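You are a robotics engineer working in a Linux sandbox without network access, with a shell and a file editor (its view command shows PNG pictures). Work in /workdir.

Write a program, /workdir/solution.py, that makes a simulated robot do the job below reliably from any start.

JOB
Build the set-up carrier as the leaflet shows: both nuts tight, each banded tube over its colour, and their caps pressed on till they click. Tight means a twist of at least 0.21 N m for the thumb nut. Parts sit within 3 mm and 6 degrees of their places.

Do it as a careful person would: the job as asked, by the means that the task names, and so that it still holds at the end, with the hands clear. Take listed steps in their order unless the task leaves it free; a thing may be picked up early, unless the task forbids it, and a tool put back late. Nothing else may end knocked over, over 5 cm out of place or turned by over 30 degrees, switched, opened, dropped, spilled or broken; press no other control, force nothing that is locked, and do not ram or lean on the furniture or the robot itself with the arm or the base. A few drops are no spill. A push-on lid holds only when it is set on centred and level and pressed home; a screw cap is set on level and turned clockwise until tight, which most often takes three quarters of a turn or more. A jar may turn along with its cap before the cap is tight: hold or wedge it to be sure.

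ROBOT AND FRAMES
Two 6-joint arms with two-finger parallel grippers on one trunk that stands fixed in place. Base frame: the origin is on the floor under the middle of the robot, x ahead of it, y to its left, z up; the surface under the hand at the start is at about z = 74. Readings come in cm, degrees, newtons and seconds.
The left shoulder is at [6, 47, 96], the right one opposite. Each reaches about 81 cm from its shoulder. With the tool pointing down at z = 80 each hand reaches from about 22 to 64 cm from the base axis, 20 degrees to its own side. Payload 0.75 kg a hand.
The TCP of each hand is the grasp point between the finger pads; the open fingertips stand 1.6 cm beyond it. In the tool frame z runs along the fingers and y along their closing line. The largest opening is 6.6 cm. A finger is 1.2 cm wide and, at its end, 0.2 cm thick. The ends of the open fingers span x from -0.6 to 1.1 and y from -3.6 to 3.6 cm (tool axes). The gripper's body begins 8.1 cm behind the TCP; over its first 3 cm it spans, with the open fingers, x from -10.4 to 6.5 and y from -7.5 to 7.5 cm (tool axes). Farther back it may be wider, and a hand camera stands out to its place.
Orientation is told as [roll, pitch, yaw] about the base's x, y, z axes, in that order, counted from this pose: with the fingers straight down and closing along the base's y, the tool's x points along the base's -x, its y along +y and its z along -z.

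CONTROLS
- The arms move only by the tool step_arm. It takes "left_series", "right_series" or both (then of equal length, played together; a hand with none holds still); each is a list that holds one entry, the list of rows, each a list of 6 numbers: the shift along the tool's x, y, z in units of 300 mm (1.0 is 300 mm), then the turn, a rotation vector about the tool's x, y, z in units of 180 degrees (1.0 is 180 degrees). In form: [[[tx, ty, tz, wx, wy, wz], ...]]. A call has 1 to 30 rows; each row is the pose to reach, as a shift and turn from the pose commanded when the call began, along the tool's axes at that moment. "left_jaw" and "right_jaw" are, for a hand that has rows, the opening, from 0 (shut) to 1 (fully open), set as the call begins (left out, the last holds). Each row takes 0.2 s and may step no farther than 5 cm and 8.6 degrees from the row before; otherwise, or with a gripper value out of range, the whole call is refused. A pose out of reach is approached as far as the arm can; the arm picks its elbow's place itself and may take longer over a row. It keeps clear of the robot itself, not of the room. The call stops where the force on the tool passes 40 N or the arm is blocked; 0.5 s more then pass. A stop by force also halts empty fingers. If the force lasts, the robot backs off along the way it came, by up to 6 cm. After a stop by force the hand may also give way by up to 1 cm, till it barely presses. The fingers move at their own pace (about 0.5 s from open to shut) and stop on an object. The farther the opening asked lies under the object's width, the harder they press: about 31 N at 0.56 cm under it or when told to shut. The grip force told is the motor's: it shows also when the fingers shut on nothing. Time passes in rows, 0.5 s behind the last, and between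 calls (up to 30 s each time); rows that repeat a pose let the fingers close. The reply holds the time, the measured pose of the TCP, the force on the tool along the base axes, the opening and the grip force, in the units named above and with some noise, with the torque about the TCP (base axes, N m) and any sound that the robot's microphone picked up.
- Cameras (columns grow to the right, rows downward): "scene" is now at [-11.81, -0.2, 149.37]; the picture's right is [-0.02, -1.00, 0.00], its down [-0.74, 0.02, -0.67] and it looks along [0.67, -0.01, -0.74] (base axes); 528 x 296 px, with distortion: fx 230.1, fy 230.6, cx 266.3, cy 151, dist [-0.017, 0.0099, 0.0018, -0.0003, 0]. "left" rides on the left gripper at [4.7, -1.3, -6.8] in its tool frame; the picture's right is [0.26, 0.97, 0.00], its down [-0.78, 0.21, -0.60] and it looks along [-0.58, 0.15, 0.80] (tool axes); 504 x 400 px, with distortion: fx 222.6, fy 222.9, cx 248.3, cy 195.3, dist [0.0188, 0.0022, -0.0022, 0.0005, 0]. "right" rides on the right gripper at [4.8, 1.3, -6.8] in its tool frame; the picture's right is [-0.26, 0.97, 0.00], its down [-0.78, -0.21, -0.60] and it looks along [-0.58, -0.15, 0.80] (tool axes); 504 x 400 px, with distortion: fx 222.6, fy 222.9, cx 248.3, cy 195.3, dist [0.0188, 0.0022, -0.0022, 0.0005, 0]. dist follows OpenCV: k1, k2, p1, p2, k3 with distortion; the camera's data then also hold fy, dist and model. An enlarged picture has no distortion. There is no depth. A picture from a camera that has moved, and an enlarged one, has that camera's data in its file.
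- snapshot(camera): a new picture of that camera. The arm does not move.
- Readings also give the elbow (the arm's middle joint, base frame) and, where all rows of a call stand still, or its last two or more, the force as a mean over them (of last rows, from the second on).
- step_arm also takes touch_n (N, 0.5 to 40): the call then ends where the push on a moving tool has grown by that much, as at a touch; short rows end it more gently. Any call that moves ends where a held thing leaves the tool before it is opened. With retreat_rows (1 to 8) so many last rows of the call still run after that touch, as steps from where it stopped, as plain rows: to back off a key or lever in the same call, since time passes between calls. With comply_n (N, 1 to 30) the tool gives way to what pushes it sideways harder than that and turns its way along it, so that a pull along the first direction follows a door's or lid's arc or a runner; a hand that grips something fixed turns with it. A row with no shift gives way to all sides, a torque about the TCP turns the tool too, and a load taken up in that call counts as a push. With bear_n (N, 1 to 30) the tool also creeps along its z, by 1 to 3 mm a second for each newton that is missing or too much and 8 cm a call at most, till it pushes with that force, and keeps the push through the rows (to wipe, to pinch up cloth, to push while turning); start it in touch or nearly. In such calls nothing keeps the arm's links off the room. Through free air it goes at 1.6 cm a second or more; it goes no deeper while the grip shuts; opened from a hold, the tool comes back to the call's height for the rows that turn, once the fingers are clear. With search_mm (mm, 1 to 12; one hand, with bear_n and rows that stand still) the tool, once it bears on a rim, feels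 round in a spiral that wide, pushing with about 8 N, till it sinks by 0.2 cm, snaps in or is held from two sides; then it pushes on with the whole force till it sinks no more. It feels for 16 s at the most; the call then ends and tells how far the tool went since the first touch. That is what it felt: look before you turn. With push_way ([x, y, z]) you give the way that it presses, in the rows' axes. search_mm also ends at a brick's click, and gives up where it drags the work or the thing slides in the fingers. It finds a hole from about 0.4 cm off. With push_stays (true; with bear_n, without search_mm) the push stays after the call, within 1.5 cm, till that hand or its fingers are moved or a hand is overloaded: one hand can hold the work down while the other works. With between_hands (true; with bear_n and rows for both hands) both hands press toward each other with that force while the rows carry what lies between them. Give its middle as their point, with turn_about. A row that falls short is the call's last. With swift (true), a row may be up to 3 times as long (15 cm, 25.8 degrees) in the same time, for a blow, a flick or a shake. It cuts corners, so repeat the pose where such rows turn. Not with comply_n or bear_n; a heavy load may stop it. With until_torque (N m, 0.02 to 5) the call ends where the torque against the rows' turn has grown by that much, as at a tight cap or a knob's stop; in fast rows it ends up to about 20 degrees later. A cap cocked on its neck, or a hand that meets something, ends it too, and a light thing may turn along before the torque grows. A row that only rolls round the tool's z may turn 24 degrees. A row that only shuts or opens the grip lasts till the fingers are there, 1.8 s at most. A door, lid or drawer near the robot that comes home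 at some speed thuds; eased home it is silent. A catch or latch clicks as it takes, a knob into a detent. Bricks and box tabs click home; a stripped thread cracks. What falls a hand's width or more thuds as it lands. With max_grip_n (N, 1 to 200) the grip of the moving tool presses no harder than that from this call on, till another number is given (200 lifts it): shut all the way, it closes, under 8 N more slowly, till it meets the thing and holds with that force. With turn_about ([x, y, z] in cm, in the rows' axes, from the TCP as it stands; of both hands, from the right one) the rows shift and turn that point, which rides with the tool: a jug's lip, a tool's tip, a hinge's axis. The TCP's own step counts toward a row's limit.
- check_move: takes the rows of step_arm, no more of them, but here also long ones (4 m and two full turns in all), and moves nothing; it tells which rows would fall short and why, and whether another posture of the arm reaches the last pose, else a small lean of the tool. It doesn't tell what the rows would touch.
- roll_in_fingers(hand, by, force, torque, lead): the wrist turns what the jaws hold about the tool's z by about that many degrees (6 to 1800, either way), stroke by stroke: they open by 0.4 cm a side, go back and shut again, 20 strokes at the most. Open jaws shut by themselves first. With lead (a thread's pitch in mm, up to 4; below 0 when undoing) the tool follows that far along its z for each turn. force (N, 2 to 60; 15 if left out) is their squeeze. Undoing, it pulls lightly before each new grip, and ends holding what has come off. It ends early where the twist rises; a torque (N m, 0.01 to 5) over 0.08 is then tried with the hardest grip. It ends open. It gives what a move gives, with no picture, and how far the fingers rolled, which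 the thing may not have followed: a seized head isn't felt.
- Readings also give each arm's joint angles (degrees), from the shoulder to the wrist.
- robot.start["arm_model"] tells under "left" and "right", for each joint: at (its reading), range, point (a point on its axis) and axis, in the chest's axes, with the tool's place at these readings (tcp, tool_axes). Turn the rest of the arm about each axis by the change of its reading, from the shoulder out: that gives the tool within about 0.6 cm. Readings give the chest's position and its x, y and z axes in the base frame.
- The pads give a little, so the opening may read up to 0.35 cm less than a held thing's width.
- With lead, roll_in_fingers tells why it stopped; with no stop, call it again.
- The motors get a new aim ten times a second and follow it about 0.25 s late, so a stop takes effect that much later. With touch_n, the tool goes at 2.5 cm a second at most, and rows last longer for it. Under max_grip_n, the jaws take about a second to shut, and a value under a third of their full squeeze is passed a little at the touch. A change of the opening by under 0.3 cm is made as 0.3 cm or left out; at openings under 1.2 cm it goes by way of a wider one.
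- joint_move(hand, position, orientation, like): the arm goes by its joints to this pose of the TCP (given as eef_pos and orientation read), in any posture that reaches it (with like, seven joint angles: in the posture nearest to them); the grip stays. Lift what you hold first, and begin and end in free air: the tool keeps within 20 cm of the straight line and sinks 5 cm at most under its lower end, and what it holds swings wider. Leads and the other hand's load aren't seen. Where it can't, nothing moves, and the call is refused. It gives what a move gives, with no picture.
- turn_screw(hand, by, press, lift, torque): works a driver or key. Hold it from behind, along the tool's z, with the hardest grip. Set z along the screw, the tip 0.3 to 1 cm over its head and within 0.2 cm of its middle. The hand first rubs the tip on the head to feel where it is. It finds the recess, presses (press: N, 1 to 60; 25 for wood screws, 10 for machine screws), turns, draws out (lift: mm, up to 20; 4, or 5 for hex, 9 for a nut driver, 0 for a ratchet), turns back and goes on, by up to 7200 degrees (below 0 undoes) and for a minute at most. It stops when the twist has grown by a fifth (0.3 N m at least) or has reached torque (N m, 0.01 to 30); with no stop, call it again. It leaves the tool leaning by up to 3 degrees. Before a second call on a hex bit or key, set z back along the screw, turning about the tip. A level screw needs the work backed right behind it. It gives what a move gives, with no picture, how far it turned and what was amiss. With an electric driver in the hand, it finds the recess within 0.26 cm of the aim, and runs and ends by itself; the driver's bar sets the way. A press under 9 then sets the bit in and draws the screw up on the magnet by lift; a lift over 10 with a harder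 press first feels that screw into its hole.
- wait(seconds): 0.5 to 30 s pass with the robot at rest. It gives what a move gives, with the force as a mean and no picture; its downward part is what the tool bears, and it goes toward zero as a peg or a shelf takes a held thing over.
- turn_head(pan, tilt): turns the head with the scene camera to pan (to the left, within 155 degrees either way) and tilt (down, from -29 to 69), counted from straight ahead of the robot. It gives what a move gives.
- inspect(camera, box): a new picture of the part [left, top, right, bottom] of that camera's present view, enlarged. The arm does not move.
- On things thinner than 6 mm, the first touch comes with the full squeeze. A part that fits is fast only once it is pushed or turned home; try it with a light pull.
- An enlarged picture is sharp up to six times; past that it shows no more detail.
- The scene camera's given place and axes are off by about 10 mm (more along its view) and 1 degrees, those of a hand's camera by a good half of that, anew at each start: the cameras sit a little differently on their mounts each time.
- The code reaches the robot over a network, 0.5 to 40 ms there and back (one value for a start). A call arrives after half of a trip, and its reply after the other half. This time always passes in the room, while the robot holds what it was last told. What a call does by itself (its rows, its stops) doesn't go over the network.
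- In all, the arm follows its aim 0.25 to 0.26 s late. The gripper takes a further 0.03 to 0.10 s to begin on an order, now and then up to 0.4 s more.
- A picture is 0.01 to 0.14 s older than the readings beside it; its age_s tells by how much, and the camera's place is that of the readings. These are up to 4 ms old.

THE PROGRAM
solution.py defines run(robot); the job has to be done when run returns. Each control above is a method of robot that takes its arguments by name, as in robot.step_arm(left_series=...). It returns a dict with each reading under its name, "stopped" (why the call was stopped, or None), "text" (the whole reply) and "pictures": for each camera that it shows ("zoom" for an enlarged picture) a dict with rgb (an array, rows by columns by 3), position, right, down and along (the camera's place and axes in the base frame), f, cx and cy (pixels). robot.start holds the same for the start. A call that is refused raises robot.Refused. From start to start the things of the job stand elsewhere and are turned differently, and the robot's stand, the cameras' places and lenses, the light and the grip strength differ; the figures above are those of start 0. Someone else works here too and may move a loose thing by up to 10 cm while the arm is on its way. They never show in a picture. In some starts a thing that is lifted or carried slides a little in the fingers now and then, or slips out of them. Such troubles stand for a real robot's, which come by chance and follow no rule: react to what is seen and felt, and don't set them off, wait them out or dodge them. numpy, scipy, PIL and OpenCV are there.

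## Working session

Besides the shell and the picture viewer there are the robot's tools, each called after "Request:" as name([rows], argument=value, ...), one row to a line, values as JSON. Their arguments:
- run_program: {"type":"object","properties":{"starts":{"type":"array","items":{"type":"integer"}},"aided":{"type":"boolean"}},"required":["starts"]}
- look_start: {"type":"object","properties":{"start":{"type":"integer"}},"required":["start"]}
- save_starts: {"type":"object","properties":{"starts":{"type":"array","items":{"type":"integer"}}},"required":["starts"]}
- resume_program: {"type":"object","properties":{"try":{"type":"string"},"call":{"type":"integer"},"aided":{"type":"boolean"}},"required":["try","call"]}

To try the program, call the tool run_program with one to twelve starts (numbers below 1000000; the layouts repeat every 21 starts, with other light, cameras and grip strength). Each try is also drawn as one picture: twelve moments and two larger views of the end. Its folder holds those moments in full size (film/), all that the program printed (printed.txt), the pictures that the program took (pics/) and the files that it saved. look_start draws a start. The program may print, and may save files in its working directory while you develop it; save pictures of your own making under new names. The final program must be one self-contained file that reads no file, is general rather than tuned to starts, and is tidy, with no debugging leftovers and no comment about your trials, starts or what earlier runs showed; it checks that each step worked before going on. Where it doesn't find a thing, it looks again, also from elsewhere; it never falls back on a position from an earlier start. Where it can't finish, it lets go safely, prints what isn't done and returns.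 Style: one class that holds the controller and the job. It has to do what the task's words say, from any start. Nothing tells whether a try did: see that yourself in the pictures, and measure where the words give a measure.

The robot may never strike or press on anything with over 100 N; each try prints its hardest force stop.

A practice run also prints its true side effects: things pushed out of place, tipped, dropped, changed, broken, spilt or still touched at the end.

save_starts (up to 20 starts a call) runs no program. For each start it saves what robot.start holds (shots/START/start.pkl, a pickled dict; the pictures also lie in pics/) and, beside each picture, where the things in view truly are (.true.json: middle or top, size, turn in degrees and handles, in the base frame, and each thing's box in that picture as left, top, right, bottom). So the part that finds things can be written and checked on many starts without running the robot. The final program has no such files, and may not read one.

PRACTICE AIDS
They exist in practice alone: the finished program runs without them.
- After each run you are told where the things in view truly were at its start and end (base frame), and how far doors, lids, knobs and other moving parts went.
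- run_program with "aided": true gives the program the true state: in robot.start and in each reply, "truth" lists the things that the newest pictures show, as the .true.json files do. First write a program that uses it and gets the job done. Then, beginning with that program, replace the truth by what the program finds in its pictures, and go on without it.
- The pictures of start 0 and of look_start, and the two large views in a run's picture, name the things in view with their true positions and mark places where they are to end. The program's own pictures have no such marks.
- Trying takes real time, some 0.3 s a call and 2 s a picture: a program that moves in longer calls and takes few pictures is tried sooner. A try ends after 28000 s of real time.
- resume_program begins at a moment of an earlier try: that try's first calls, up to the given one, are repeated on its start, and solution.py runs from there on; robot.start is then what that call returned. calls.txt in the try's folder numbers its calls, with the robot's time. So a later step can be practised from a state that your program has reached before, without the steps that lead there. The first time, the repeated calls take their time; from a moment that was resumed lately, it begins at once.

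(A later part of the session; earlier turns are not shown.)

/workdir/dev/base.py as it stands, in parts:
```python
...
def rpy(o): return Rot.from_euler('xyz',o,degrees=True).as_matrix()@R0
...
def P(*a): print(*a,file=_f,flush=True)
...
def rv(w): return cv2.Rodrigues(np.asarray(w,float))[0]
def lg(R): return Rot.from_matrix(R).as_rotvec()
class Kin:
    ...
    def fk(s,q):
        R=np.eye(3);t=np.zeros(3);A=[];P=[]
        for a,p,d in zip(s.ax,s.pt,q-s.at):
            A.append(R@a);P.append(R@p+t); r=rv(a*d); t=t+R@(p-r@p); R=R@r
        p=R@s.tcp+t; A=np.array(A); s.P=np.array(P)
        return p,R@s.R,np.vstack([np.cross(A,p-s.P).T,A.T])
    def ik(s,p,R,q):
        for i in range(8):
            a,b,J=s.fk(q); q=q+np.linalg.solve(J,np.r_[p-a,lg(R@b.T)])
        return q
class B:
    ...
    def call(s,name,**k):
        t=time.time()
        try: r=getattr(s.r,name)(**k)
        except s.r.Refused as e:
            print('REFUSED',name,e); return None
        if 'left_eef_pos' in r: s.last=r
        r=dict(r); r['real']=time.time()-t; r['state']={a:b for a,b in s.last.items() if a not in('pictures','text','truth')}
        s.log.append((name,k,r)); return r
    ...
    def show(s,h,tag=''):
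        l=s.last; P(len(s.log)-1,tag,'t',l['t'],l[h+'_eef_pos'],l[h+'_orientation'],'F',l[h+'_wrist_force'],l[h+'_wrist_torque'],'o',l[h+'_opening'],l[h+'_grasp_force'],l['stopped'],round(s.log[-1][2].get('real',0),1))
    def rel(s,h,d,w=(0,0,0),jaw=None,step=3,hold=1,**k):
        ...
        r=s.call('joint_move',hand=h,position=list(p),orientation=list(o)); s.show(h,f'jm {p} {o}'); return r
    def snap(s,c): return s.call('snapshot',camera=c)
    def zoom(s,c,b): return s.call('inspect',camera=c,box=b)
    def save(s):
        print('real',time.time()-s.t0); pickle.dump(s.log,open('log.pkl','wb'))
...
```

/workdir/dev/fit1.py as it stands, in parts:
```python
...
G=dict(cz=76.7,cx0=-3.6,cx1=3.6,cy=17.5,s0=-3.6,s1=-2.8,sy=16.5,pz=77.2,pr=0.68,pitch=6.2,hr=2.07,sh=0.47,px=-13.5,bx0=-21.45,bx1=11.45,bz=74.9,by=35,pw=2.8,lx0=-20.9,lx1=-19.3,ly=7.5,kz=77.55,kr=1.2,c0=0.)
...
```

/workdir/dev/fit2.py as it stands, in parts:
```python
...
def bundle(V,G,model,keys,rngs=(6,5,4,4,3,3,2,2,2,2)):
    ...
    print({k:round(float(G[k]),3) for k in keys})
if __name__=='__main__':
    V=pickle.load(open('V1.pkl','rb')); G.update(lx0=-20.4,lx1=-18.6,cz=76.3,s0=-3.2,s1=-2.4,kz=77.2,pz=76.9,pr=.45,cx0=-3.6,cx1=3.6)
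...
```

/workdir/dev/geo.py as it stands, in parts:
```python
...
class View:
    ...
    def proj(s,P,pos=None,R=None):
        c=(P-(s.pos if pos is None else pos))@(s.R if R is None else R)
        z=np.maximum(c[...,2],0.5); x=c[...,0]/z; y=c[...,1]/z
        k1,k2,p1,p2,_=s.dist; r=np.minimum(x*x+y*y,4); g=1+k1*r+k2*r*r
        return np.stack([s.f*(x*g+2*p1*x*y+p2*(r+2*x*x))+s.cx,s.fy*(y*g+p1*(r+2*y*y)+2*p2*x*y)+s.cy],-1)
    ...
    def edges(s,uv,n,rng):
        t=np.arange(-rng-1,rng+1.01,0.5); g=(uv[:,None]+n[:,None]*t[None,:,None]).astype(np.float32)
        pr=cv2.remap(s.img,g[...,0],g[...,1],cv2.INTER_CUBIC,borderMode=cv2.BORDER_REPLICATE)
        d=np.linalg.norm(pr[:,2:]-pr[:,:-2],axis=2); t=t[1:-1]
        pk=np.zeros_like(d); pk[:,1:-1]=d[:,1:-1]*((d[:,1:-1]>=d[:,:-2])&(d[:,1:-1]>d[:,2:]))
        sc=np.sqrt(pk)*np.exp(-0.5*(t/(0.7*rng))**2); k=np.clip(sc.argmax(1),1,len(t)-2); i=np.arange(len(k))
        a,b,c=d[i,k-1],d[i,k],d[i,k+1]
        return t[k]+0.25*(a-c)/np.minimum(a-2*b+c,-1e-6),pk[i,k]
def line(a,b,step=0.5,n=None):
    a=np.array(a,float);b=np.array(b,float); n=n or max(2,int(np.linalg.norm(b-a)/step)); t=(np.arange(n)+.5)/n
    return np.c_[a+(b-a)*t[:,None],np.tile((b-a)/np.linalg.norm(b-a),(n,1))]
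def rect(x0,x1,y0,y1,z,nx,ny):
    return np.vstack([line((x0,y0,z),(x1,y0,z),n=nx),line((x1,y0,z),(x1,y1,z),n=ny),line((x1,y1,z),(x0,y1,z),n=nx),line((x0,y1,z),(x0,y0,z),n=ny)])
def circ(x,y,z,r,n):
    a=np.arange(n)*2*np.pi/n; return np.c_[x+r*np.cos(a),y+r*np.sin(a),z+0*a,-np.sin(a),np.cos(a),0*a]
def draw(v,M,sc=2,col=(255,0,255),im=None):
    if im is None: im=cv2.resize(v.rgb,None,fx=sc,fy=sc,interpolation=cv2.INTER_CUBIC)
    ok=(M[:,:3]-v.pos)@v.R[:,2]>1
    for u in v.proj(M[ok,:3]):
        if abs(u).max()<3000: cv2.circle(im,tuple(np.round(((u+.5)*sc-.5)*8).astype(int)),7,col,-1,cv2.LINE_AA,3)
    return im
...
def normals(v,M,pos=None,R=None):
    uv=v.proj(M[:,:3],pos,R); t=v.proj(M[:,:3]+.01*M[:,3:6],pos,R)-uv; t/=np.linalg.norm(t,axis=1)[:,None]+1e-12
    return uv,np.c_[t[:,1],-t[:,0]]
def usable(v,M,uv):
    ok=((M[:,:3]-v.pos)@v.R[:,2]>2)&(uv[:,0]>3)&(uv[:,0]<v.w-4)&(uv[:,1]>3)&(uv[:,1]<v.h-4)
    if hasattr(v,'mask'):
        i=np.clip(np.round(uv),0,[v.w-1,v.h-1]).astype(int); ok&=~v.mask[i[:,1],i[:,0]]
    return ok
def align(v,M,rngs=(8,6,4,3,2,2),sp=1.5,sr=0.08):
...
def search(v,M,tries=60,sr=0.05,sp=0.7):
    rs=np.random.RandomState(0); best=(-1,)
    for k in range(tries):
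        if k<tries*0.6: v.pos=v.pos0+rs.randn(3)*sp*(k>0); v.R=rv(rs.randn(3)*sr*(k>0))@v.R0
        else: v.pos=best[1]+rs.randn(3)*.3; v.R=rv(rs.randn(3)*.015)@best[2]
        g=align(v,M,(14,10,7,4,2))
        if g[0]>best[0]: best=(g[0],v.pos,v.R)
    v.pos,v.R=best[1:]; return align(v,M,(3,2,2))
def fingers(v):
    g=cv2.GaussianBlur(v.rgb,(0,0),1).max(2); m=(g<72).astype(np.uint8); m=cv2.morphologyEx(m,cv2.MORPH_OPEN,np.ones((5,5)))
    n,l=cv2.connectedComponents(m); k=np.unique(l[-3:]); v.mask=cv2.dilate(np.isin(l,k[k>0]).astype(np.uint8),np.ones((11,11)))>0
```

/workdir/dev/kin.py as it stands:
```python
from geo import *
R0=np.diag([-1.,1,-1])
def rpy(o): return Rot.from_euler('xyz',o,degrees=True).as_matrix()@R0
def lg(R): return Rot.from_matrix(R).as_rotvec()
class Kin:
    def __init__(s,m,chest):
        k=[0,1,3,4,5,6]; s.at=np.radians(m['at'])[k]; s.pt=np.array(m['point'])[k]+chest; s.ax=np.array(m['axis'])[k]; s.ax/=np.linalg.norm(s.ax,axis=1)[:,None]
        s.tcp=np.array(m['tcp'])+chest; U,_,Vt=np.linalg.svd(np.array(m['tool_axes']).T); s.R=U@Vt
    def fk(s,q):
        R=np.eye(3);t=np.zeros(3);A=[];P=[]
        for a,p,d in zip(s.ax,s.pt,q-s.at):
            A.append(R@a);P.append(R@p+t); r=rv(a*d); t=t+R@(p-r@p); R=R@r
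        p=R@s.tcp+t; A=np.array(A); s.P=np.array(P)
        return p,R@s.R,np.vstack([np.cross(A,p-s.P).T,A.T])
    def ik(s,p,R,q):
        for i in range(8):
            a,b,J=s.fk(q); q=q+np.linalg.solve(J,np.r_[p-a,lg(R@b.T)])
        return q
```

View /workdir/v/a.png

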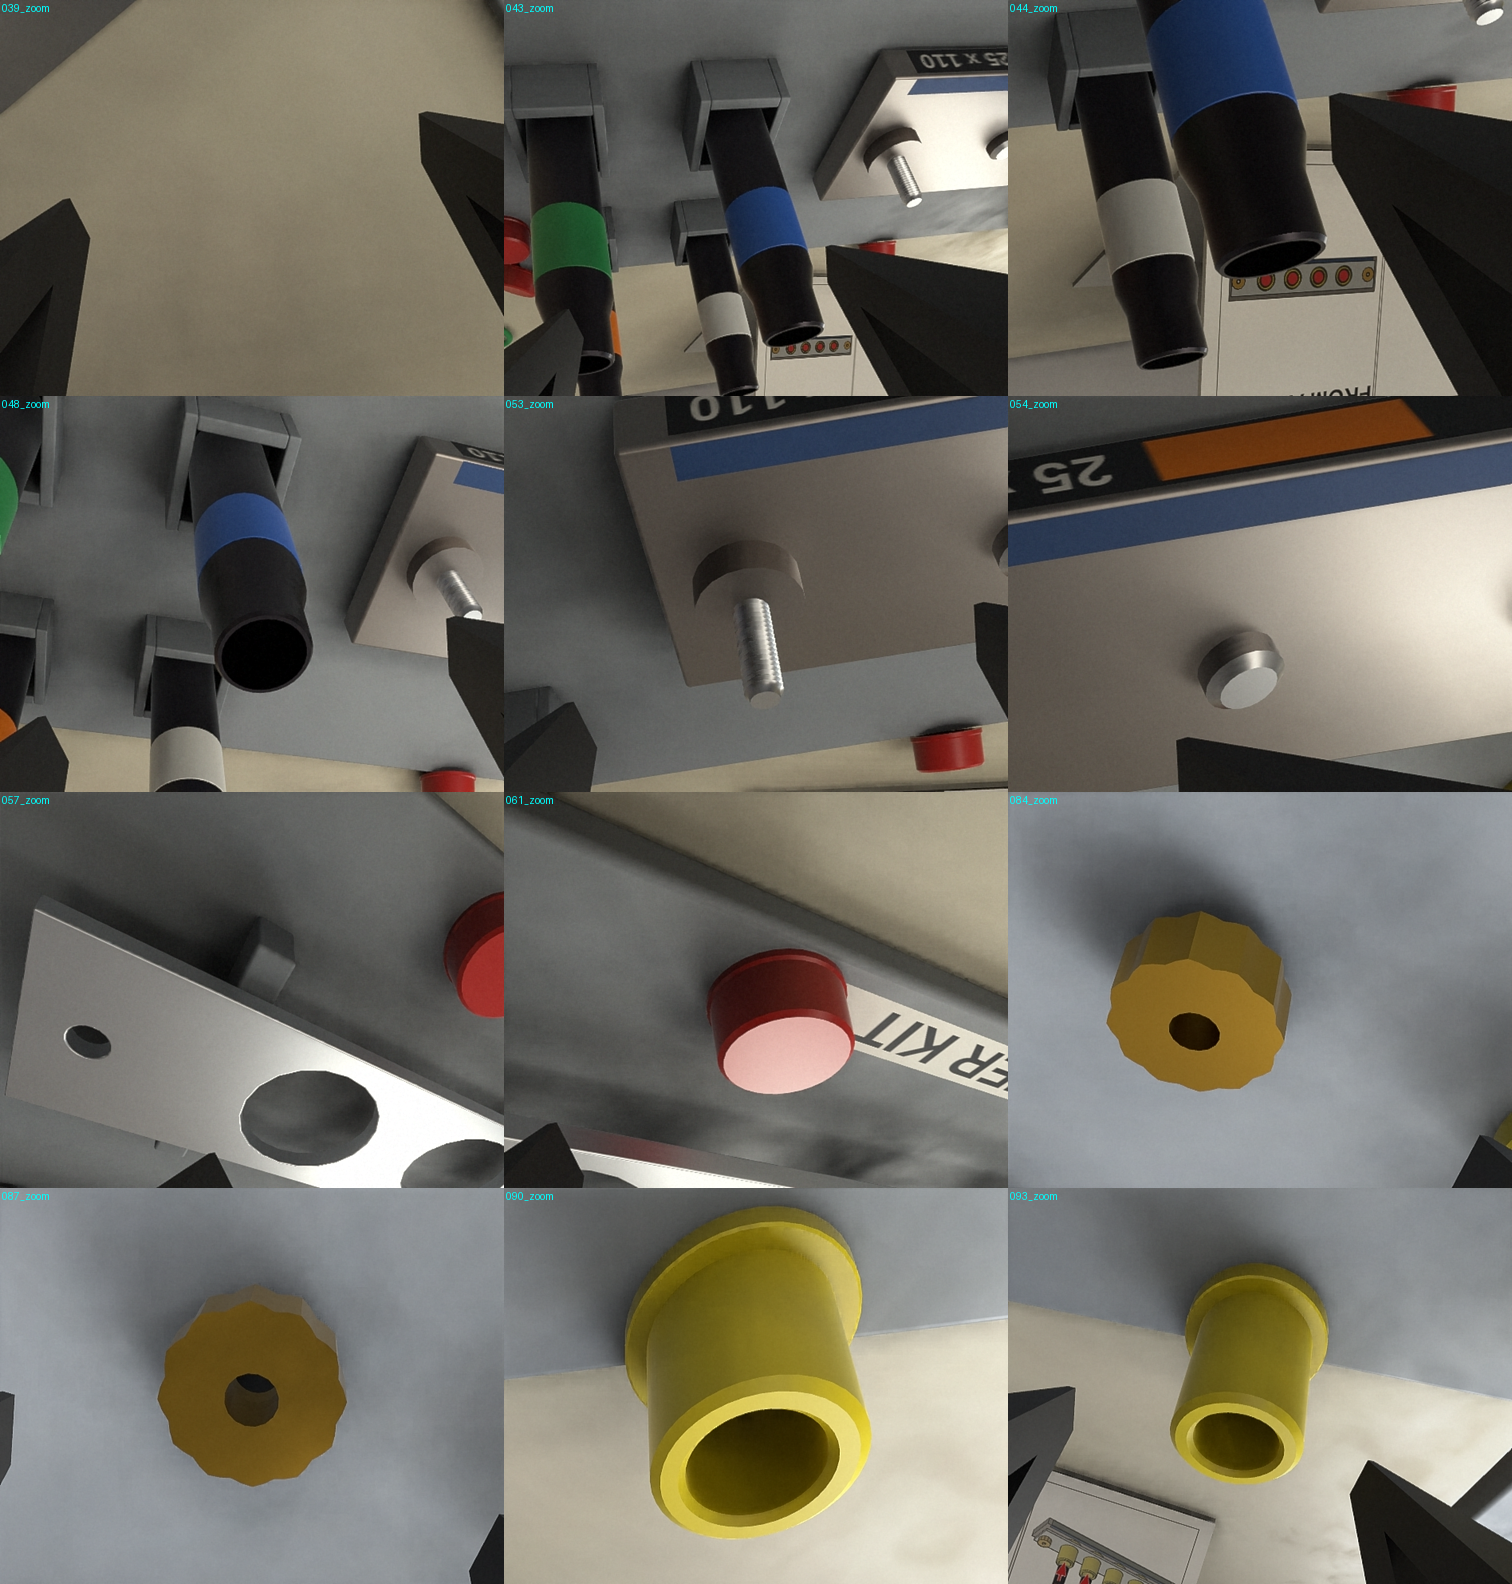

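```bash
cd /workdir/dev; cat > fit4.py <<'E'
from fit2 import *
from kin import *
def hidden(P,c,cyl):
    h=np.zeros(len(P),bool); d=c-P
    for (x,y,r,z0,z1) in cyl:
        o=P[:,:2]-[x,y]; a=(d[:,:2]**2).sum(1)+1e-9; b=(o*d[:,:2]).sum(1); D=b*b-a*((o*o).sum(1)-r*r); s=np.sqrt(np.maximum(D,0))
        t0=(z0-P[:,2])/d[:,2]; t1=(z1-P[:,2])/d[:,2]
        h|=(D>0)&(np.maximum(np.maximum((-b-s)/a,np.minimum(t0,t1)),0)<np.minimum(np.minimum((-b+s)/a,np.maximum(t0,t1)),1))
    return h
def rev(x,y,z,rings,sides,c):
    L=[circ(x,y,z+h,r,40) for r,h in rings]; d=c[:2]-[x,y]; a=np.arctan2(d[1],d[0])
    for r,h0,h1 in sides:
        for s in(1,-1):
            b=a+s*np.arccos(min(1,r/np.hypot(*d))); L.append(line((x+r*np.cos(b),y+r*np.sin(b),z+h0),(x+r*np.cos(b),y+r*np.sin(b),z+h1),n=12))
    return np.vstack(L),[(x,y,r-.02,z+h0+.01,z+h1-.01) for r,h0,h1 in sides]
def model2(g):
    L=[line((g['cx1'],-17.5,g['cz']),(g['cx1'],17.5,g['cz']),n=50),line((g['s1'],-16.5,g['cz']),(g['s1'],16.5,g['cz']),n=50),rect(g['bx0'],g['bx1'],-g['by'],g['by'],g['bz'],30,60)[:120],
       rect(g['px']-g['pw'],g['px']+g['pw'],-17,17,76.9,8,40)[:56],rect(g['lx0'],g['lx1'],-g['ly'],g['ly'],74.92,3,20)]
    for k in (-1.5,-.5,.5,1.5): L+=[circ(0,k*6.2,g['pz'],g['pr'],10),circ(g['px'],k*6.2,76.9,g['hr'],24)]
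    for k in (-2.5,2.5): L+=[circ(g['px'],k*6.2,76.9,g['sh'],8),circ(0,k*6.2,g['kz'],g['kr'],12),line((-3.5,k/2.5*g['cy'],g['cz']),(3.5,k/2.5*g['cy'],g['cz']),n=10)]
    for k in (-1.5,-.5,.5,1.5):
        for z in('f0','f1'): L.append(line((g['fx'],k*6.2-1.8,g[z]),(g['fx'],k*6.2+1.8,g[z]),n=6))
        for s in(1,-1): L.append(line((g['fx'],k*6.2+s*g['fw'],g['f0']),(g['fx'],k*6.2+s*g['fw'],g['f1']),n=2))
    M=np.vstack(L); M[:,:2]+=[49,-6]; return M
def fitpart(VV,g,fn,rngs=(20,14,10,8,6,4,4,3,3,3)):
    keys=list(g)
    for rng in rngs:
        H=np.eye(len(keys))*50; b=np.zeros(len(keys))
        for v in VV:
            M,cyl=fn(g,v.pos); uv,n=normals(v,M); ok=usable(v,M,uv)&~hidden(M[:,:3],v.pos,cyl); uv=uv[ok]; n=n[ok]; r,st=v.edges(uv,n,rng); w=np.clip((st-2.5)/4,0,1)/(1+(r/(0.5*rng))**2)**2
            K=np.stack([((v.proj(fn({**g,k:g[k]+1e-3},v.pos)[0][ok,:3])-uv)*n).sum(1)/1e-3 for k in keys],1); H+=K.T@(K*w[:,None]); b+=K.T@(w*r)
        for k,d in zip(keys,np.linalg.solve(H,b)): g[k]+=d
    print({k:round(float(x),2) for k,x in g.items()})
    return [draw(v,(lambda M,c:M[~hidden(M[:,:3],v.pos,c)])(*fn(g,v.pos)),1) for v in VV]
if __name__=='__main__':
    log=pickle.load(open('../runs/008_start0/log.pkl','rb')); V=[];Z=[];prev={}
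    G.update(pz=77.4,pr=.5,f0=75.3,f1=76.3,fx=-3.62,fw=2.)
    M=model2(G)
    for i,(n,k,r) in enumerate(log):
        if n=='snapshot':
            h=k['camera']; v=View(r['pictures'][h]); fingers(v); g=(0,1,0); p0,R0_=v.pos0,v.R0
            v.R0=rv(np.radians([1,.7,-1.7] if h=='right' else [-3.3,3,.5]))@v.R0; v.pos0=v.pos0+([-.4,-.6,.7] if h=='right' else [0,.7,1])
            g=search(v,M,40,.015,.4); v.nom=(p0,R0_)
            v.i=i; v.state=r['state']; v.hand=h; v.g=g; V.append(v)
        if n=='inspect': z=View(r['pictures']['zoom']); z.par=v; Z.append(z)
    print(' '.join(f'{v.i}:{v.g[0]:.0f}/{v.g[1]}' for v in V))
    bundle([v for v in V if v.g[0]>60],G,model2,'cx1 cz s1 bx1 pw lx0 lx1 ly pz pr hr sh kz kr cy f0 f1 fx fw'.split(),(3,3,2,2,2,2,2,2))
    for z in Z: z.pos=z.par.pos+z.pos0-z.par.nom[0]; z.R=z.par.R@z.par.nom[1].T@z.R0
    pickle.dump((V,Z),open('V8.pkl','wb'))
E
python3 fit4.py; cat > fit5.py <<'E'
from fit4 import *
V,Z=pickle.load(open('V8.pkl','rb')); ims=[]
def tube(g,c):
    M,cyl=rev(g['x'],g['y'],g['z'],[(g['r'],g['b0']),(g['r'],g['b1']),(g['rl'],10.95),(g['ri'],11)],[(g['r'],2.3,8.6),(g['rn'],9.6,10.8)],c)
    return np.vstack([M]+[rect(g['x']-g[k],g['x']+g[k],g['y']-g[k],g['y']+g[k],g['hz'],8,8) for k in('ho','hi')]),cyl
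ims+=fitpart([Z[6],Z[7],Z[8]],dict(x=47.5,y=-29.5,z=74.9,r=1.25,b0=5.6,b1=8,rl=1.05,ri=.9,rn=1.03,ho=1.9,hi=1.45,hz=77.1),tube)[::2]
ims+=fitpart([Z[9]],dict(x=49,y=-21.5,kz=.85,r=.4,rt=.28,h=3.2),lambda g,c:rev(g['x'],g['y'],76.7,[(1.2,0),(1.2,g['kz']),(g['rt'],g['h'])],[(1.2,0,g['kz']),(g['r'],g['kz'],3.05)],c))
ims+=fitpart([Z[10]],dict(x=49,y=-15.3,r=.7,h0=.5,rt=.5,h=.7),lambda g,c:rev(g['x'],g['y'],76.7,[(g['r'],0),(g['r'],g['h0']),(g['rt'],g['h'])],[(g['r'],0,g['h0'])],c))
ims+=fitpart([Z[12]],dict(x=29.1,y=-13.2,z=74.9,r=1.34,h0=1.28,rt=1.22,hl=.2),lambda g,c:rev(g['x'],g['y'],g['z'],[(1.4,0),(g['r'],g['h0']),(g['rt'],1.4)],[(1.4,0,g['hl']),(g['r'],.25,g['h0'])],c))
ims+=fitpart([Z[13],Z[14]],dict(x=40.4,y=19.3,z=74.9,r=1.45,h=1.6,rb=.42),lambda g,c:rev(g['x'],g['y'],g['z'],[(g['r'],0),(g['r'],g['h']),(g['rb'],g['h'])],[(g['r'],0,g['h'])],c),(30,20,14,10,8,6,6,6))
ims+=fitpart([Z[15],Z[16]],dict(x=59.6,y=18.1,z=74.9,rf=2.5,hf=.55,r=2.,h0=5.25,rt=1.8,ri=1.5,rb=1.3,hb=5.3,hj=.8),lambda g,c:rev(g['x'],g['y'],g['z'],[(g['rf'],0),(g['rf'],g['hf']),(g['r'],g['hj']),(g['r'],g['h0']),(g['rt'],5.5),(g['ri'],5.5),(g['rb'],g['hb'])],[(g['rf'],0,g['hf']),(g['r'],.8,g['h0'])],c))
save(ims,'../v/a.png',3)
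E
python3 fit5.py
```

```text
4:252/304 6:294/329 8:367/409 10:406/499 12:315/357 14:272/343 18:0/0 21:0/0 24:0/12 27:11/11 30:25/27 33:0/0 37:112/152 41:125/163 44:176/232 46:100/134 50:315/451 53:261/387 59:172/194 61:269/392 63:314/349 65:404/474 67:325/360 69:246/284 72:59/297 75:65/89 78:59/74 81:25/32 86:33/49 89:23/27 92:3/11 95:6/13 98:47/56 101:29/42
{'cx1': 3.556, 'cz': 76.759, 's1': -2.827, 'bx1': 11.48, 'pw': 2.792, 'lx0': -20.929, 'lx1': -19.304, 'ly': 7.492, 'pz': 77.476, 'pr': 0.495, 'hr': 2.067, 'sh': 0.471, 'kz': 77.573, 'kr': 1.195, 'cy': 17.476, 'f0': 75.388, 'f1': 76.759, 'fx': -3.63, 'fw': 2.03}
{'x': 47.6, 'y': -29.5, 'z': 75.02, 'r': 1.27, 'b0': 5.7, 'b1': 8.15, 'rl': 0.98, 'ri': 0.93, 'rn': 1.04, 'ho': 1.77, 'hi': 1.38, 'hz': 77.06}
{'x': 49.1, 'y': -21.49, 'kz': 0.82, 'r': 0.4, 'rt': 0.21, 'h': 3.02}
{'x': 49.13, 'y': -15.2, 'r': 0.71, 'h0': 0.51, 'rt': 0.51, 'h': 0.72}
{'x': 29.2, 'y': -13.11, 'z': 74.81, 'r': 1.22, 'h0': 1.4, 'rt': 1.22, 'hl': 0.2}
{'x': 40.58, 'y': 19.3, 'z': 75.1, 'r': 1.47, 'h': 1.23, 'rb': 0.44}
{'x': 59.73, 'y': 17.99, 'z': 75.07, 'rf': 2.56, 'hf': 0.58, 'r': 2.03, 'h0': 5.3, 'rt': 1.82, 'ri': 1.45, 'rb': 1.31, 'hb': 5.29, 'hj': 0.59}
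```

View /workdir/v/a.png

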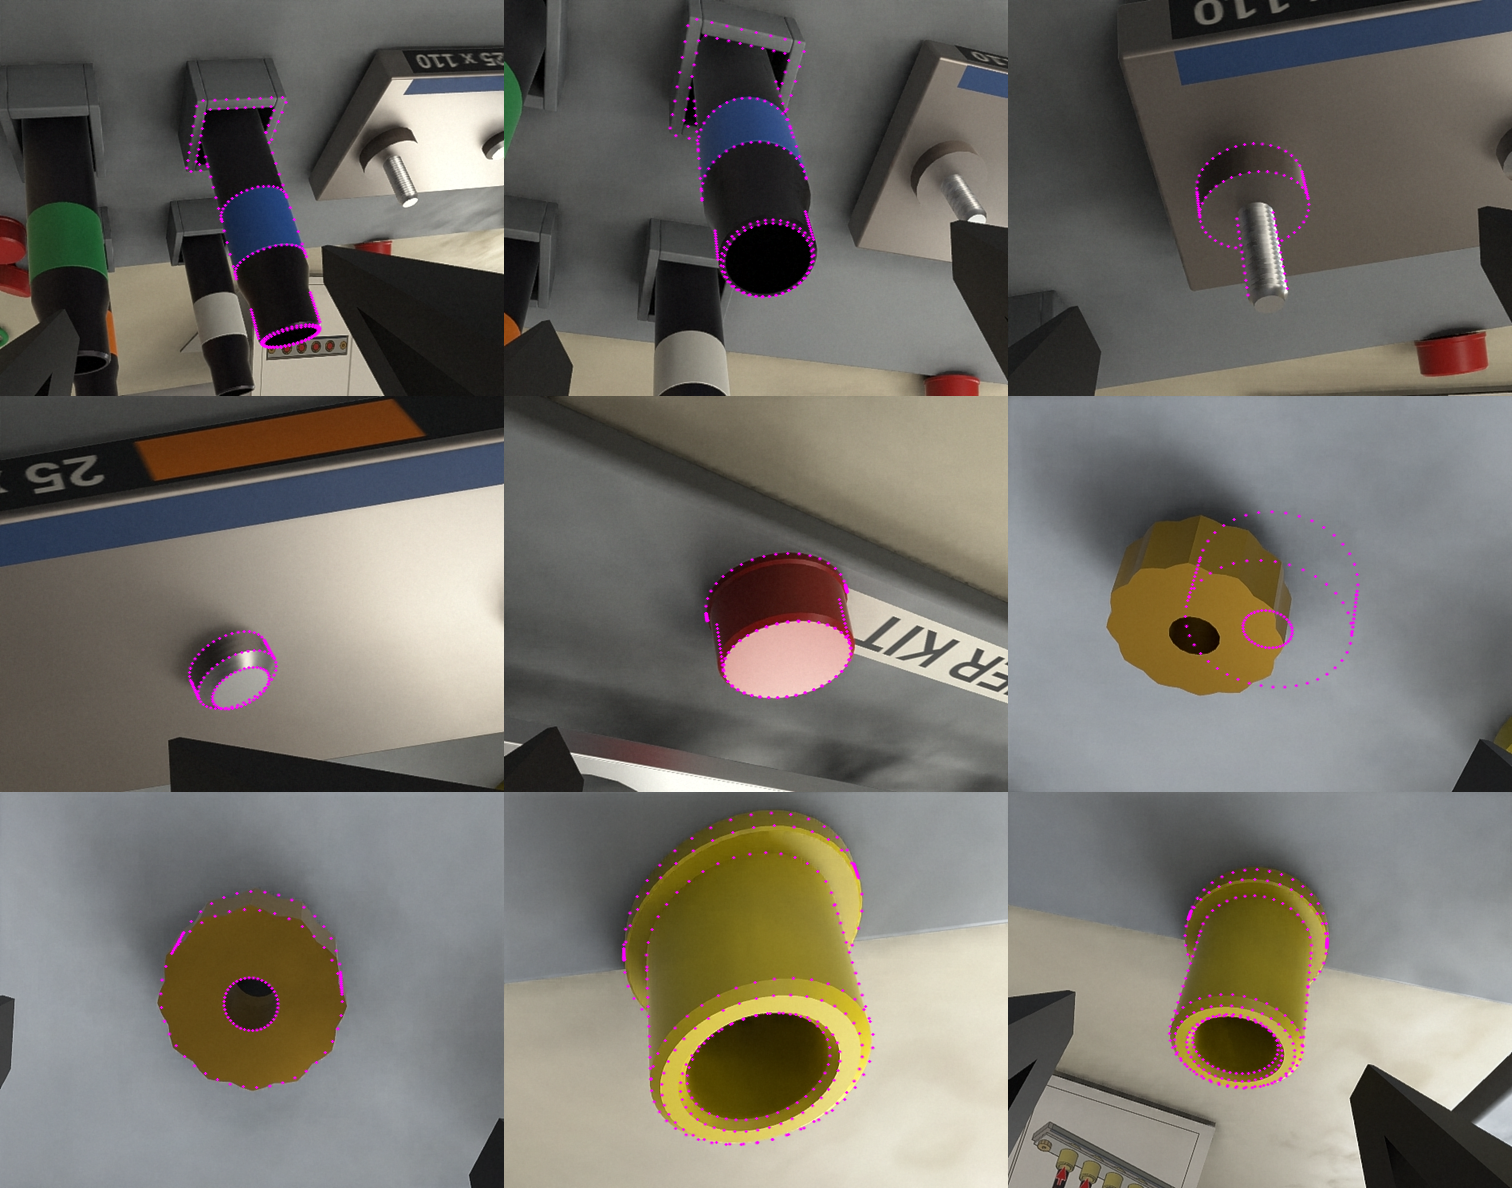

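```bash
cd /workdir/dev; cat > fit6.py <<'E'
from fit4 import *
V,Z=pickle.load(open('V8.pkl','rb')); log=pickle.load(open('../runs/008_start0/log.pkl','rb')); st=log[0][2]
V1=pickle.load(open('V1.pkl','rb')); G.update(pz=77.42,pr=.5,f0=75.35,f1=76.7,fx=-3.62,fw=2.); M=model2(G)
for v in V1: v.nom=(v.pos0,v.R0); v.g=align(v,M,(3,2,2))
MT={}
for h in('right','left'):
    K=Kin(st['arm_model'][h],np.array(st['chest position'])); VV=[v for v in V+V1 if v.hand==h and v.g[0]>170]; D=[]
    for v in VV:
        S=v.state; pr=np.array(S[h+'_eef_pos']); Rr=rpy(S[h+'_orientation']); D.append((K.ik(pr,Rr,np.radians(S[h+'_joint angles'])[[0,1,3,4,5,6]]),Rr.T@(v.nom[0]-pr),Rr.T@v.nom[1]))
    def res(x):
        r=[]
        for v,(q,tm,Rm) in zip(VV,D):
            p,R,_=K.fk(q+x[:6]); Rt=v.R@(rv(x[9:12])@Rm).T; pt=v.pos-Rt@(tm+x[6:9]); r.append(np.r_[(pt+10*Rt[:,2]-p-10*R[:,2])/.2,np.degrees(lg(Rt@R.T))/.4])
        return np.r_[np.ravel(r),np.degrees(x[:6])/2,x[6:9]/.4,np.degrees(x[9:])/.4]
    x=least_squares(res,np.zeros(12),loss='soft_l1').x; r=res(x)[:-12].reshape(-1,6)*([.2]*3+[.4]*3)
    print(h,np.degrees(x[:6]).round(2),x[6:9].round(2),np.degrees(x[9:]).round(2),r.std(0).round(2),np.mean([d[1] for d in D],0).round(3),np.mean([d[2] for d in D],0).T.round(4))
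    MT[h]=(np.mean([d[1] for d in D],0)+x[6:9],rv(x[9:])@D[0][2])
pickle.dump(MT,open('MT.pkl','wb'))
ims=[]
for v in V:
    if v.i in(18,24,86,92):
        im=np.clip((v.rgb/255.)**.6*255,0,255).astype(np.uint8); im=cv2.resize(im,None,fx=1.5,fy=1.5); ims.append(im[180:])
save(ims,'../v/a.png',2)
E
python3 fit6.py
```

```text
right [-0.29 -0.35  0.28  0.83 -0.15  1.18] [ 0.87 -0.26 -0.48] [-0.24  0.18  0.07] [0.02 0.02 0.04 0.08 0.08 0.05] [ 4.76   1.245 -6.859] [[-0.2551  0.9669  0.0001]
 [-0.7764 -0.2048 -0.596 ]
 [-0.5763 -0.1521  0.803 ]]
left [-1.73 -0.79  0.72  4.93  0.09 -0.97] [ 0.39  0.08 -0.25] [-0.08 -0.41  0.02] [0.11 0.08 0.18 0.23 0.24 0.14] [ 4.752 -1.21  -6.936] [[ 0.2569  0.9664  0.0005]
 [-0.7756  0.2065 -0.5965]
 [-0.5766  0.1528  0.8026]]
```

View /workdir/v/a.png

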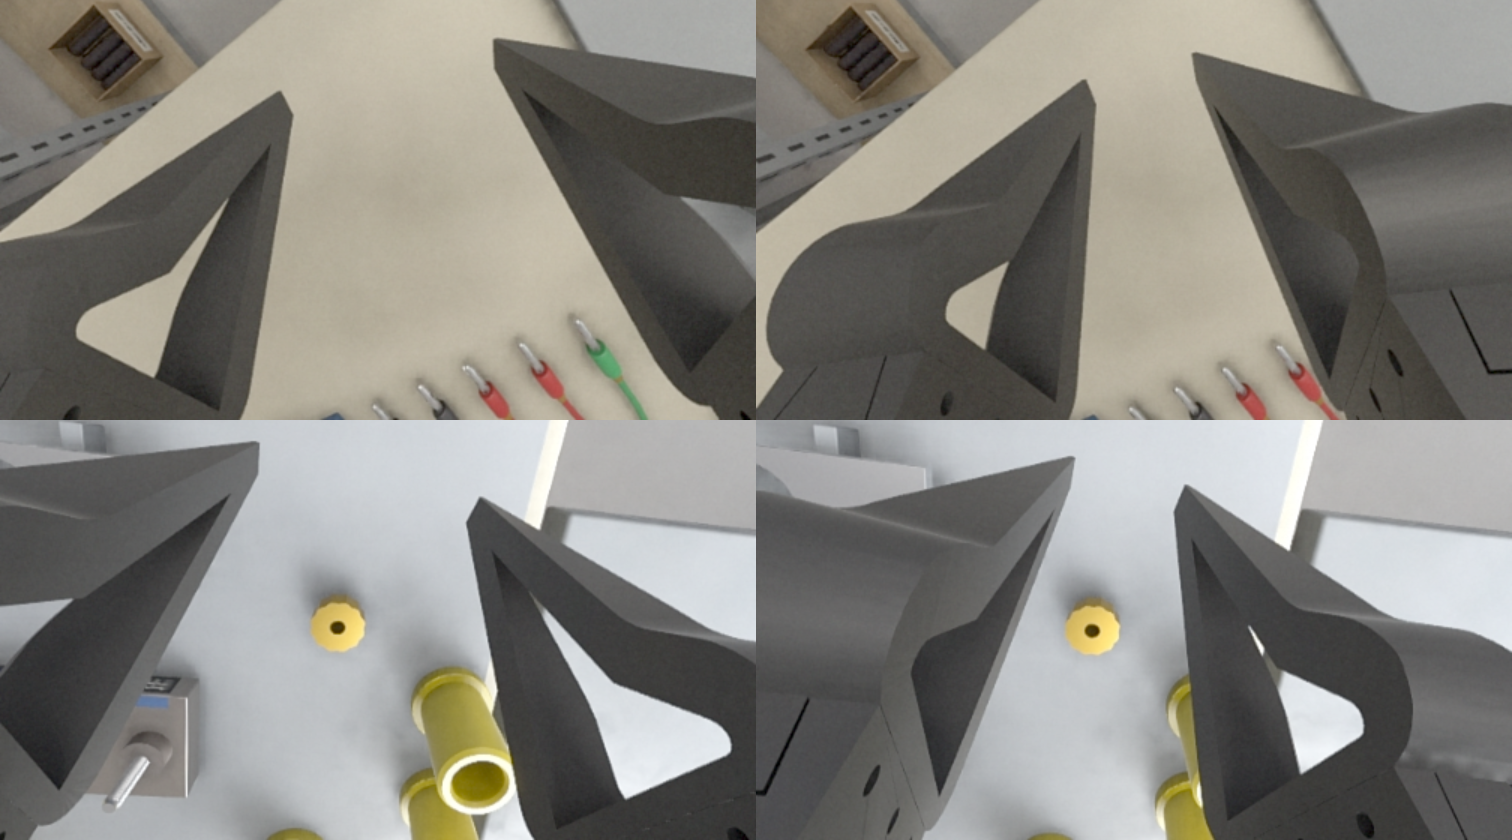

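```bash
cd /workdir/dev; cat > fit7.py <<'E'
from fit4 import *
G.update(pz=77.42,pr=.5,f0=75.35,f1=76.7,fx=-3.62,fw=2.); MT={}
def job(tag,st,V,M,verbose=False):
  for h in('right','left'):
    K=Kin(st['arm_model'][h],np.array(st['chest position'])); VV=[v for v in V if v.hand==h]
    v0=View(st['pictures'][h]); Rr=K.R; tm=Rr.T@(v0.pos-st[h+'_eef_pos']); Rm=Rr.T@v0.R
    for v in VV:
        Rr=v.nom[1]@Rm.T; v.q=np.radians(v.state[h+'_joint angles'])[[0,1,3,4,5,6]]; v.pr=v.nom[0]-Rr@tm; v.Rr=Rr; v.f0=K.fk(v.q)
    def pred(v,x):
        p,R,_=K.fk(v.q+x[:6]); p=p+v.pr-v.f0[0]; R=R@v.f0[1].T@v.Rr; return p+R@(tm+x[6:9]),R@rv(x[9:12])@Rm
    def res(x,U):
        r=[]
        for v in U:
            p,R=pred(v,x); r.append(np.r_[(v.pos+15*v.R[:,2]-p-15*R[:,2])/.1,np.degrees(lg(v.R@R.T))/.2])
        return np.r_[np.ravel(r),np.degrees(x[:6])/2,x[6:9]/.4,np.degrees(x[9:])/.4]
    for it in range(2):
        U=[v for v in VV if v.g[0]>140 and v.g[0]>.65*v.g[1]]
        x=least_squares(res,np.zeros(12),loss='soft_l1',args=(U,)).x
        if it==0:
            for v in VV: v.pos0,v.R0=v.pos,v.R=pred(v,x); v.g=align(v,M,(8,6,4,3,2,2))
    r=res(x,U)[:-12].reshape(-1,6)*([.1]*3+[.2]*3)
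    print(tag,h,len(U),np.degrees(x[:6]).round(2),x[6:9].round(2),np.degrees(x[9:]).round(2),r.std(0).round(2),abs(r).max(0).round(2))
    MT[tag,h]=(tm+x[6:9],rv(x[9:])@Rm)
V,Z=pickle.load(open('V8.pkl','rb')); st=pickle.load(open('../shots/0/start.pkl','rb')); V1=pickle.load(open('V1.pkl','rb')); M=model2(G)
for v in V1: v.nom=(v.pos0,v.R0); v.g=align(v,M,(3,2,2))
job(0,st,V+V1,M)
for s in(2,6,13,14):
    log=pickle.load(open(f'../runs/006_start{s}/log.pkl','rb')); tr=[t for t in log[0][2]['truth'] if t['name']=='keeper plate'][0]['centre']; off=np.array([tr[0]-35.5,tr[1]+6,0,0,0,0])
    V=pickle.load(open(f'V6_{s}.pkl','rb'))
    for v in V: v.img=View(log[v.i][2]['pictures'][v.hand]).img; fingers(v); v.nom=(v.pos0,v.R0); v.g=align(v,M+off,(3,2,2))
    job(s,log[0][2],V,M+off)
pickle.dump(MT,open('MT.pkl','wb'))
E
python3 fit7.py
```

```text
0 right 21 [-0.29 -0.29  0.25  0.82 -0.16  1.2 ] [ 0.88 -0.27 -0.52] [-0.26  0.18  0.07] [0.03 0.02 0.02 0.07 0.07 0.06] [0.09 0.06 0.05 0.14 0.25 0.19]
0 left 17 [-1.78 -0.62  0.85  5.   -0.12 -1.08] [ 0.43  0.07 -0.47] [-0.12 -0.5   0.03] [0.1  0.06 0.19 0.21 0.23 0.14] [0.18 0.19 0.63 0.68 0.59 0.33]
2 right 36 [ 0.79  0.73 -0.82 -2.92  1.58  1.03] [-0.95 -0.16  0.84] [0.91 0.37 0.04] [0.03 0.05 0.04 0.05 0.04 0.05] [0.07 0.17 0.11 0.13 0.11 0.16]
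2 left 32 [-0.66 -0.04  0.22  1.79 -0.12  0.93] [ 0.02  0.29 -0.21] [-0.48 -0.63 -0.05] [0.03 0.02 0.03 0.04 0.04 0.02] [0.09 0.04 0.09 0.12 0.12 0.07]
6 right 33 [ 0.23 -0.14  0.25 -0.   -1.95 -1.64] [ 0.18  0.84 -0.25] [ 0.02 -0.3  -0.08] [0.03 0.06 0.05 0.04 0.06 0.05] [0.07 0.18 0.16 0.13 0.24 0.14]
6 left 37 [-1.32  0.19 -0.06  3.25  1.29  1.55] [-0.67  0.52  0.14] [-0.13 -0.69 -0.07] [0.04 0.04 0.03 0.06 0.04 0.04] [0.08 0.18 0.09 0.2  0.16 0.1 ]
13 right 33 [-1.1   0.25 -0.46  2.7   1.45  0.29] [-0.18 -0.29 -0.14] [-0.39 -0.24  0.03] [0.02 0.03 0.03 0.05 0.04 0.03] [0.07 0.1  0.09 0.13 0.17 0.12]
13 left 34 [-0.12  0.26 -0.18  0.02  0.12  3.2 ] [-0.49  0.08  0.01] [-0.55 -0.14 -0.07] [0.02 0.02 0.03 0.04 0.05 0.04] [0.06 0.05 0.12 0.19 0.26 0.13]
14 right 37 [ 0.8   0.92 -0.62 -3.1   0.57 -1.68] [ 0.16  0.1  -1.28] [ 0.05  0.09 -0.06] [0.08 0.07 0.07 0.1  0.16 0.13] [0.22 0.2  0.21 0.31 0.72 0.45]
14 left 26 [ 0.84  0.97 -0.96 -3.74  1.73  1.23] [-0.49 -0.12 -0.01] [-0.07 -0.   -0.03] [0.04 0.04 0.03 0.06 0.04 0.06] [0.1  0.12 0.09 0.15 0.12 0.14]
```

```bash
cd /workdir/dev; cat > fit8.py <<'E'
from fit4 import *
MT=pickle.load(open('MT.pkl','rb')); V,Z=pickle.load(open('V8.pkl','rb'))
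R={v.i:v for v in V}; v=R[18]; v.pos,v.R=MT[0,'right']; o=[6.6,R[24].state['right_opening']]
def tri(pts):
    f=lambda x:np.ravel([v.proj(np.array([x[0],s*(o[k]/2+x[1]),x[2]]))-[(a-756*k+.5)/1.5-.5,(b+180.5)/1.5-.5] for s,k,a,b in pts]); r=least_squares(f,[0,0,0]); return r.x.round(2),abs(r.fun).max().round(1)
print('T1',tri([(-1,0,280,91),(1,0,495,39),(-1,1,1086,80),(1,1,1193,53)]))
print('T2',tri([(-1,0,293,115),(1,0,494,67),(-1,1,1095,104),(1,1,1196,81)]))
print('B2',tri([(-1,0,247,400),(1,0,670,380),(-1,1,1078,390),(1,1,1318,385)]))
print('B1',tri([(-1,0,70,225),(-1,1,925,208),(1,1,1410,113)]))
print('W',tri([(-1,0,270,146),(1,0,524,90),(-1,1,1080,131),(1,1,1215,106)]))
def fm(g,o):
    L=[]
    for s in(1,-1):
        P=lambda x,u,z:np.array((x,s*(o/2+u),z))
        L+=[line(P(g['x1'],g['u0'],g['z1']),P(g['x2'],g['u0'],g['z2']),n=12)[2:-2],line(P(g['x1'],g['u1'],g['z1']),P(g['xa'],g['ua'],-2.5),n=20)[1:],line(P(g['x2'],g['u0'],g['z2']),P(g['xb'],g['ub'],-5),n=20)[1:],line(P(g['x1'],g['u0'],g['z1']),P(g['x1'],g['u1'],g['z1']),n=5)[1:-1]]
    return np.vstack(L)
if __name__=='__main__':
  g=dict(x1=.6,u0=0.,u1=.17,z1=1.6,x2=-.6,z2=1.6,xa=2.2,ua=1.2,xb=-2.8,ub=0.1); D={}
  for v in V:
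    if v.i in(18,21,24,27,86,89,92,95): D.setdefault((0,v.hand),[]).append((v,v.state[v.hand+'_opening']))
  for z in Z:
    if z.par.i in(18,21,24,27,86,89,92,95): D[0,z.par.hand].append((z,z.par.state[z.par.hand+'_opening']))
  for s in(2,6,13,14):
    log=pickle.load(open(f'../runs/006_start{s}/log.pkl','rb'))
    for h in('left','right'): D[s,h]=[(View(r['pictures'][h]),r['state'][h+'_opening']) for n,k,r in log if n=='snapshot' and k['camera']==h][-12::3]
  keys=list(g); X={k:np.zeros(6) for k in D}
  for rng in(14,10,8,6,4,3,3,2,2,2,2,2):
    obs=[]
    for j,k in enumerate(D):
        for v,o in D[k]:
            if hasattr(v,'mask'): del v.mask
            v.pos=MT[k][0]+X[k][:3]; v.R=rv(X[k][3:])@MT[k][1]; M=fm(g,o); uv,n=normals(v,M); ok=usable(v,M,uv); t,st=v.edges(uv[ok],n[ok],rng*(2 if v.f>300 else 1)); obs.append((j,k,v,o,ok,uv[ok]+n[ok]*t[:,None],n[ok],st>6))
    def res(x):
        gg=dict(zip(keys,x)); Y=x[len(keys):].reshape(-1,6); Ms={o:fm(gg,o) for o in set(a[3] for a in obs)}
        return np.concatenate([((v.proj(Ms[o][ok,:3],MT[k][0]+Y[j,:3],rv(Y[j,3:])@MT[k][1])-q)*n).sum(1)*w for j,k,v,o,ok,q,n,w in obs]+[(Y/[.1,.1,.3,.004,.004,.004]).ravel()])
    r=least_squares(res,np.r_[list(g.values()),np.ravel(list(X.values()))],loss='soft_l1',f_scale=rng/4,max_nfev=4); g=dict(zip(keys,r.x)); X=dict(zip(D,r.x[len(keys):].reshape(-1,6)))
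  print({k:round(float(x),3) for k,x in g.items()},np.median(abs(r.fun)))
  for k,x in X.items(): print(k,x[:3].round(2),np.degrees(x[3:]).round(2))
E
time python3 fit8.py
```

```text
T1 (array([0.77, 0.07, 1.74]), np.float64(1.0))
T2 (array([-0.16,  0.02,  1.68]), np.float64(1.2))
B2 (array([-2.85,  0.81, -5.22]), np.float64(6.4))
B1 (array([ 1.76,  2.47, -3.47]), np.float64(8.9))
W (array([ 0.09,  0.26, -0.07]), np.float64(1.5))
{'x1': 0.495, 'u0': 0.021, 'u1': 0.331, 'z1': 1.825, 'x2': -0.036, 'z2': 1.598, 'xa': 1.89, 'ua': 1.164, 'xb': -2.932, 'ub': 0.34} 0.17548215389086827
(0, 'right') [ 0.17 -0.09  0.08] [ 0.46 -1.15 -1.61]
(0, 'left') [-0.04  0.2   0.29] [ 1.65 -2.06  0.15]
(2, 'left') [ 0.07 -0.03  0.01] [ 0.06 -2.52 -0.65]
(2, 'right') [-0.01  0.03 -0.08] [-0.04 -0.64 -0.34]
(6, 'left') [-0.02  0.1  -0.09] [ 1.51  0.2  -0.01]
(6, 'right') [-0.14  0.14 -0.12] [ 0.19 -3.05  2.34]
(13, 'left') [ 0.14 -0.16  0.  ] [ 0.16 -2.41 -1.24]
(13, 'right') [ 0.03 -0.12 -0.1 ] [-2.16 -1.23 -0.89]
(14, 'left') [-0.13 -0.13 -0.18] [-0.14  1.7  -0.56]
(14, 'right') [-0.08  0.13  0.04] [1.05 0.18 0.05]
real	0m4.305s
user	0m5.777s
sys	0m0.168s
```

```bash
cd /workdir/dev; sed -i "s/g=dict(x1=.6.*; D={}/g=dict(x1=.77,u0=0.02,u1=.15,z1=1.74,x2=-.16,z2=1.68,xa=1.58,ua=2.05,xb=-2.76,ub=0.78); D={}/; s/\[.1,.1,.3,.004,.004,.004\]/[.03,.03,.1,.0005,.0005,.0005]/; s/loss='soft_l1',f_scale=rng\/4,max_nfev=4/max_nfev=10,x_scale='jac'/; s/return np.concatenate(\[((v.proj/return np.concatenate([np.arcsinh(((v.proj/; s/\*n).sum(1)\*w for/*n).sum(1)*w) for/" fit8.py; cat >> fit8.py <<'E'
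  ims=[]
  for k,i in(((0,'right'),4),((0,'left'),6),((14,'right'),0)):
    v,o=D[k][i]; ims.append(draw(v,fm(g,o),1))
  save(ims,'../v/a.png',3)
E
python3 fit8.py | tail -11
```

```text
{'x1': 0.864, 'u0': -0.01, 'u1': 0.16, 'z1': 1.46, 'x2': -0.129, 'z2': 1.427, 'xa': 1.649, 'ua': 1.939, 'xb': -2.447, 'ub': 0.638} 0.22798629937421047
(0, 'right') [ 0.03 -0.01 -0.18] [-0.07 -0.    0.11]
(0, 'left') [-0.03 -0.06  0.01] [ 0.03 -0.   -0.05]
(2, 'left') [-0.16  0.04  0.01] [ 0.04  0.   -0.09]
(2, 'right') [ 0.07  0.07 -0.11] [ 0.04 -0.01 -0.05]
(6, 'left') [ 0.11 -0.19  0.13] [-0.09  0.01  0.14]
(6, 'right') [-0.3  -0.4   0.05] [ 0.04 -0.    0.  ]
(13, 'left') [-0.08  0.14  0.06] [ 0.09  0.01 -0.21]
(13, 'right') [-0.04  0.32 -0.11] [ 0.08 -0.02 -0.2 ]
(14, 'left') [0.29 0.04 0.02] [ 0.05  0.02 -0.11]
(14, 'right') [ 0.11 -0.08  0.12] [-0.04 -0.01  0.06]
```

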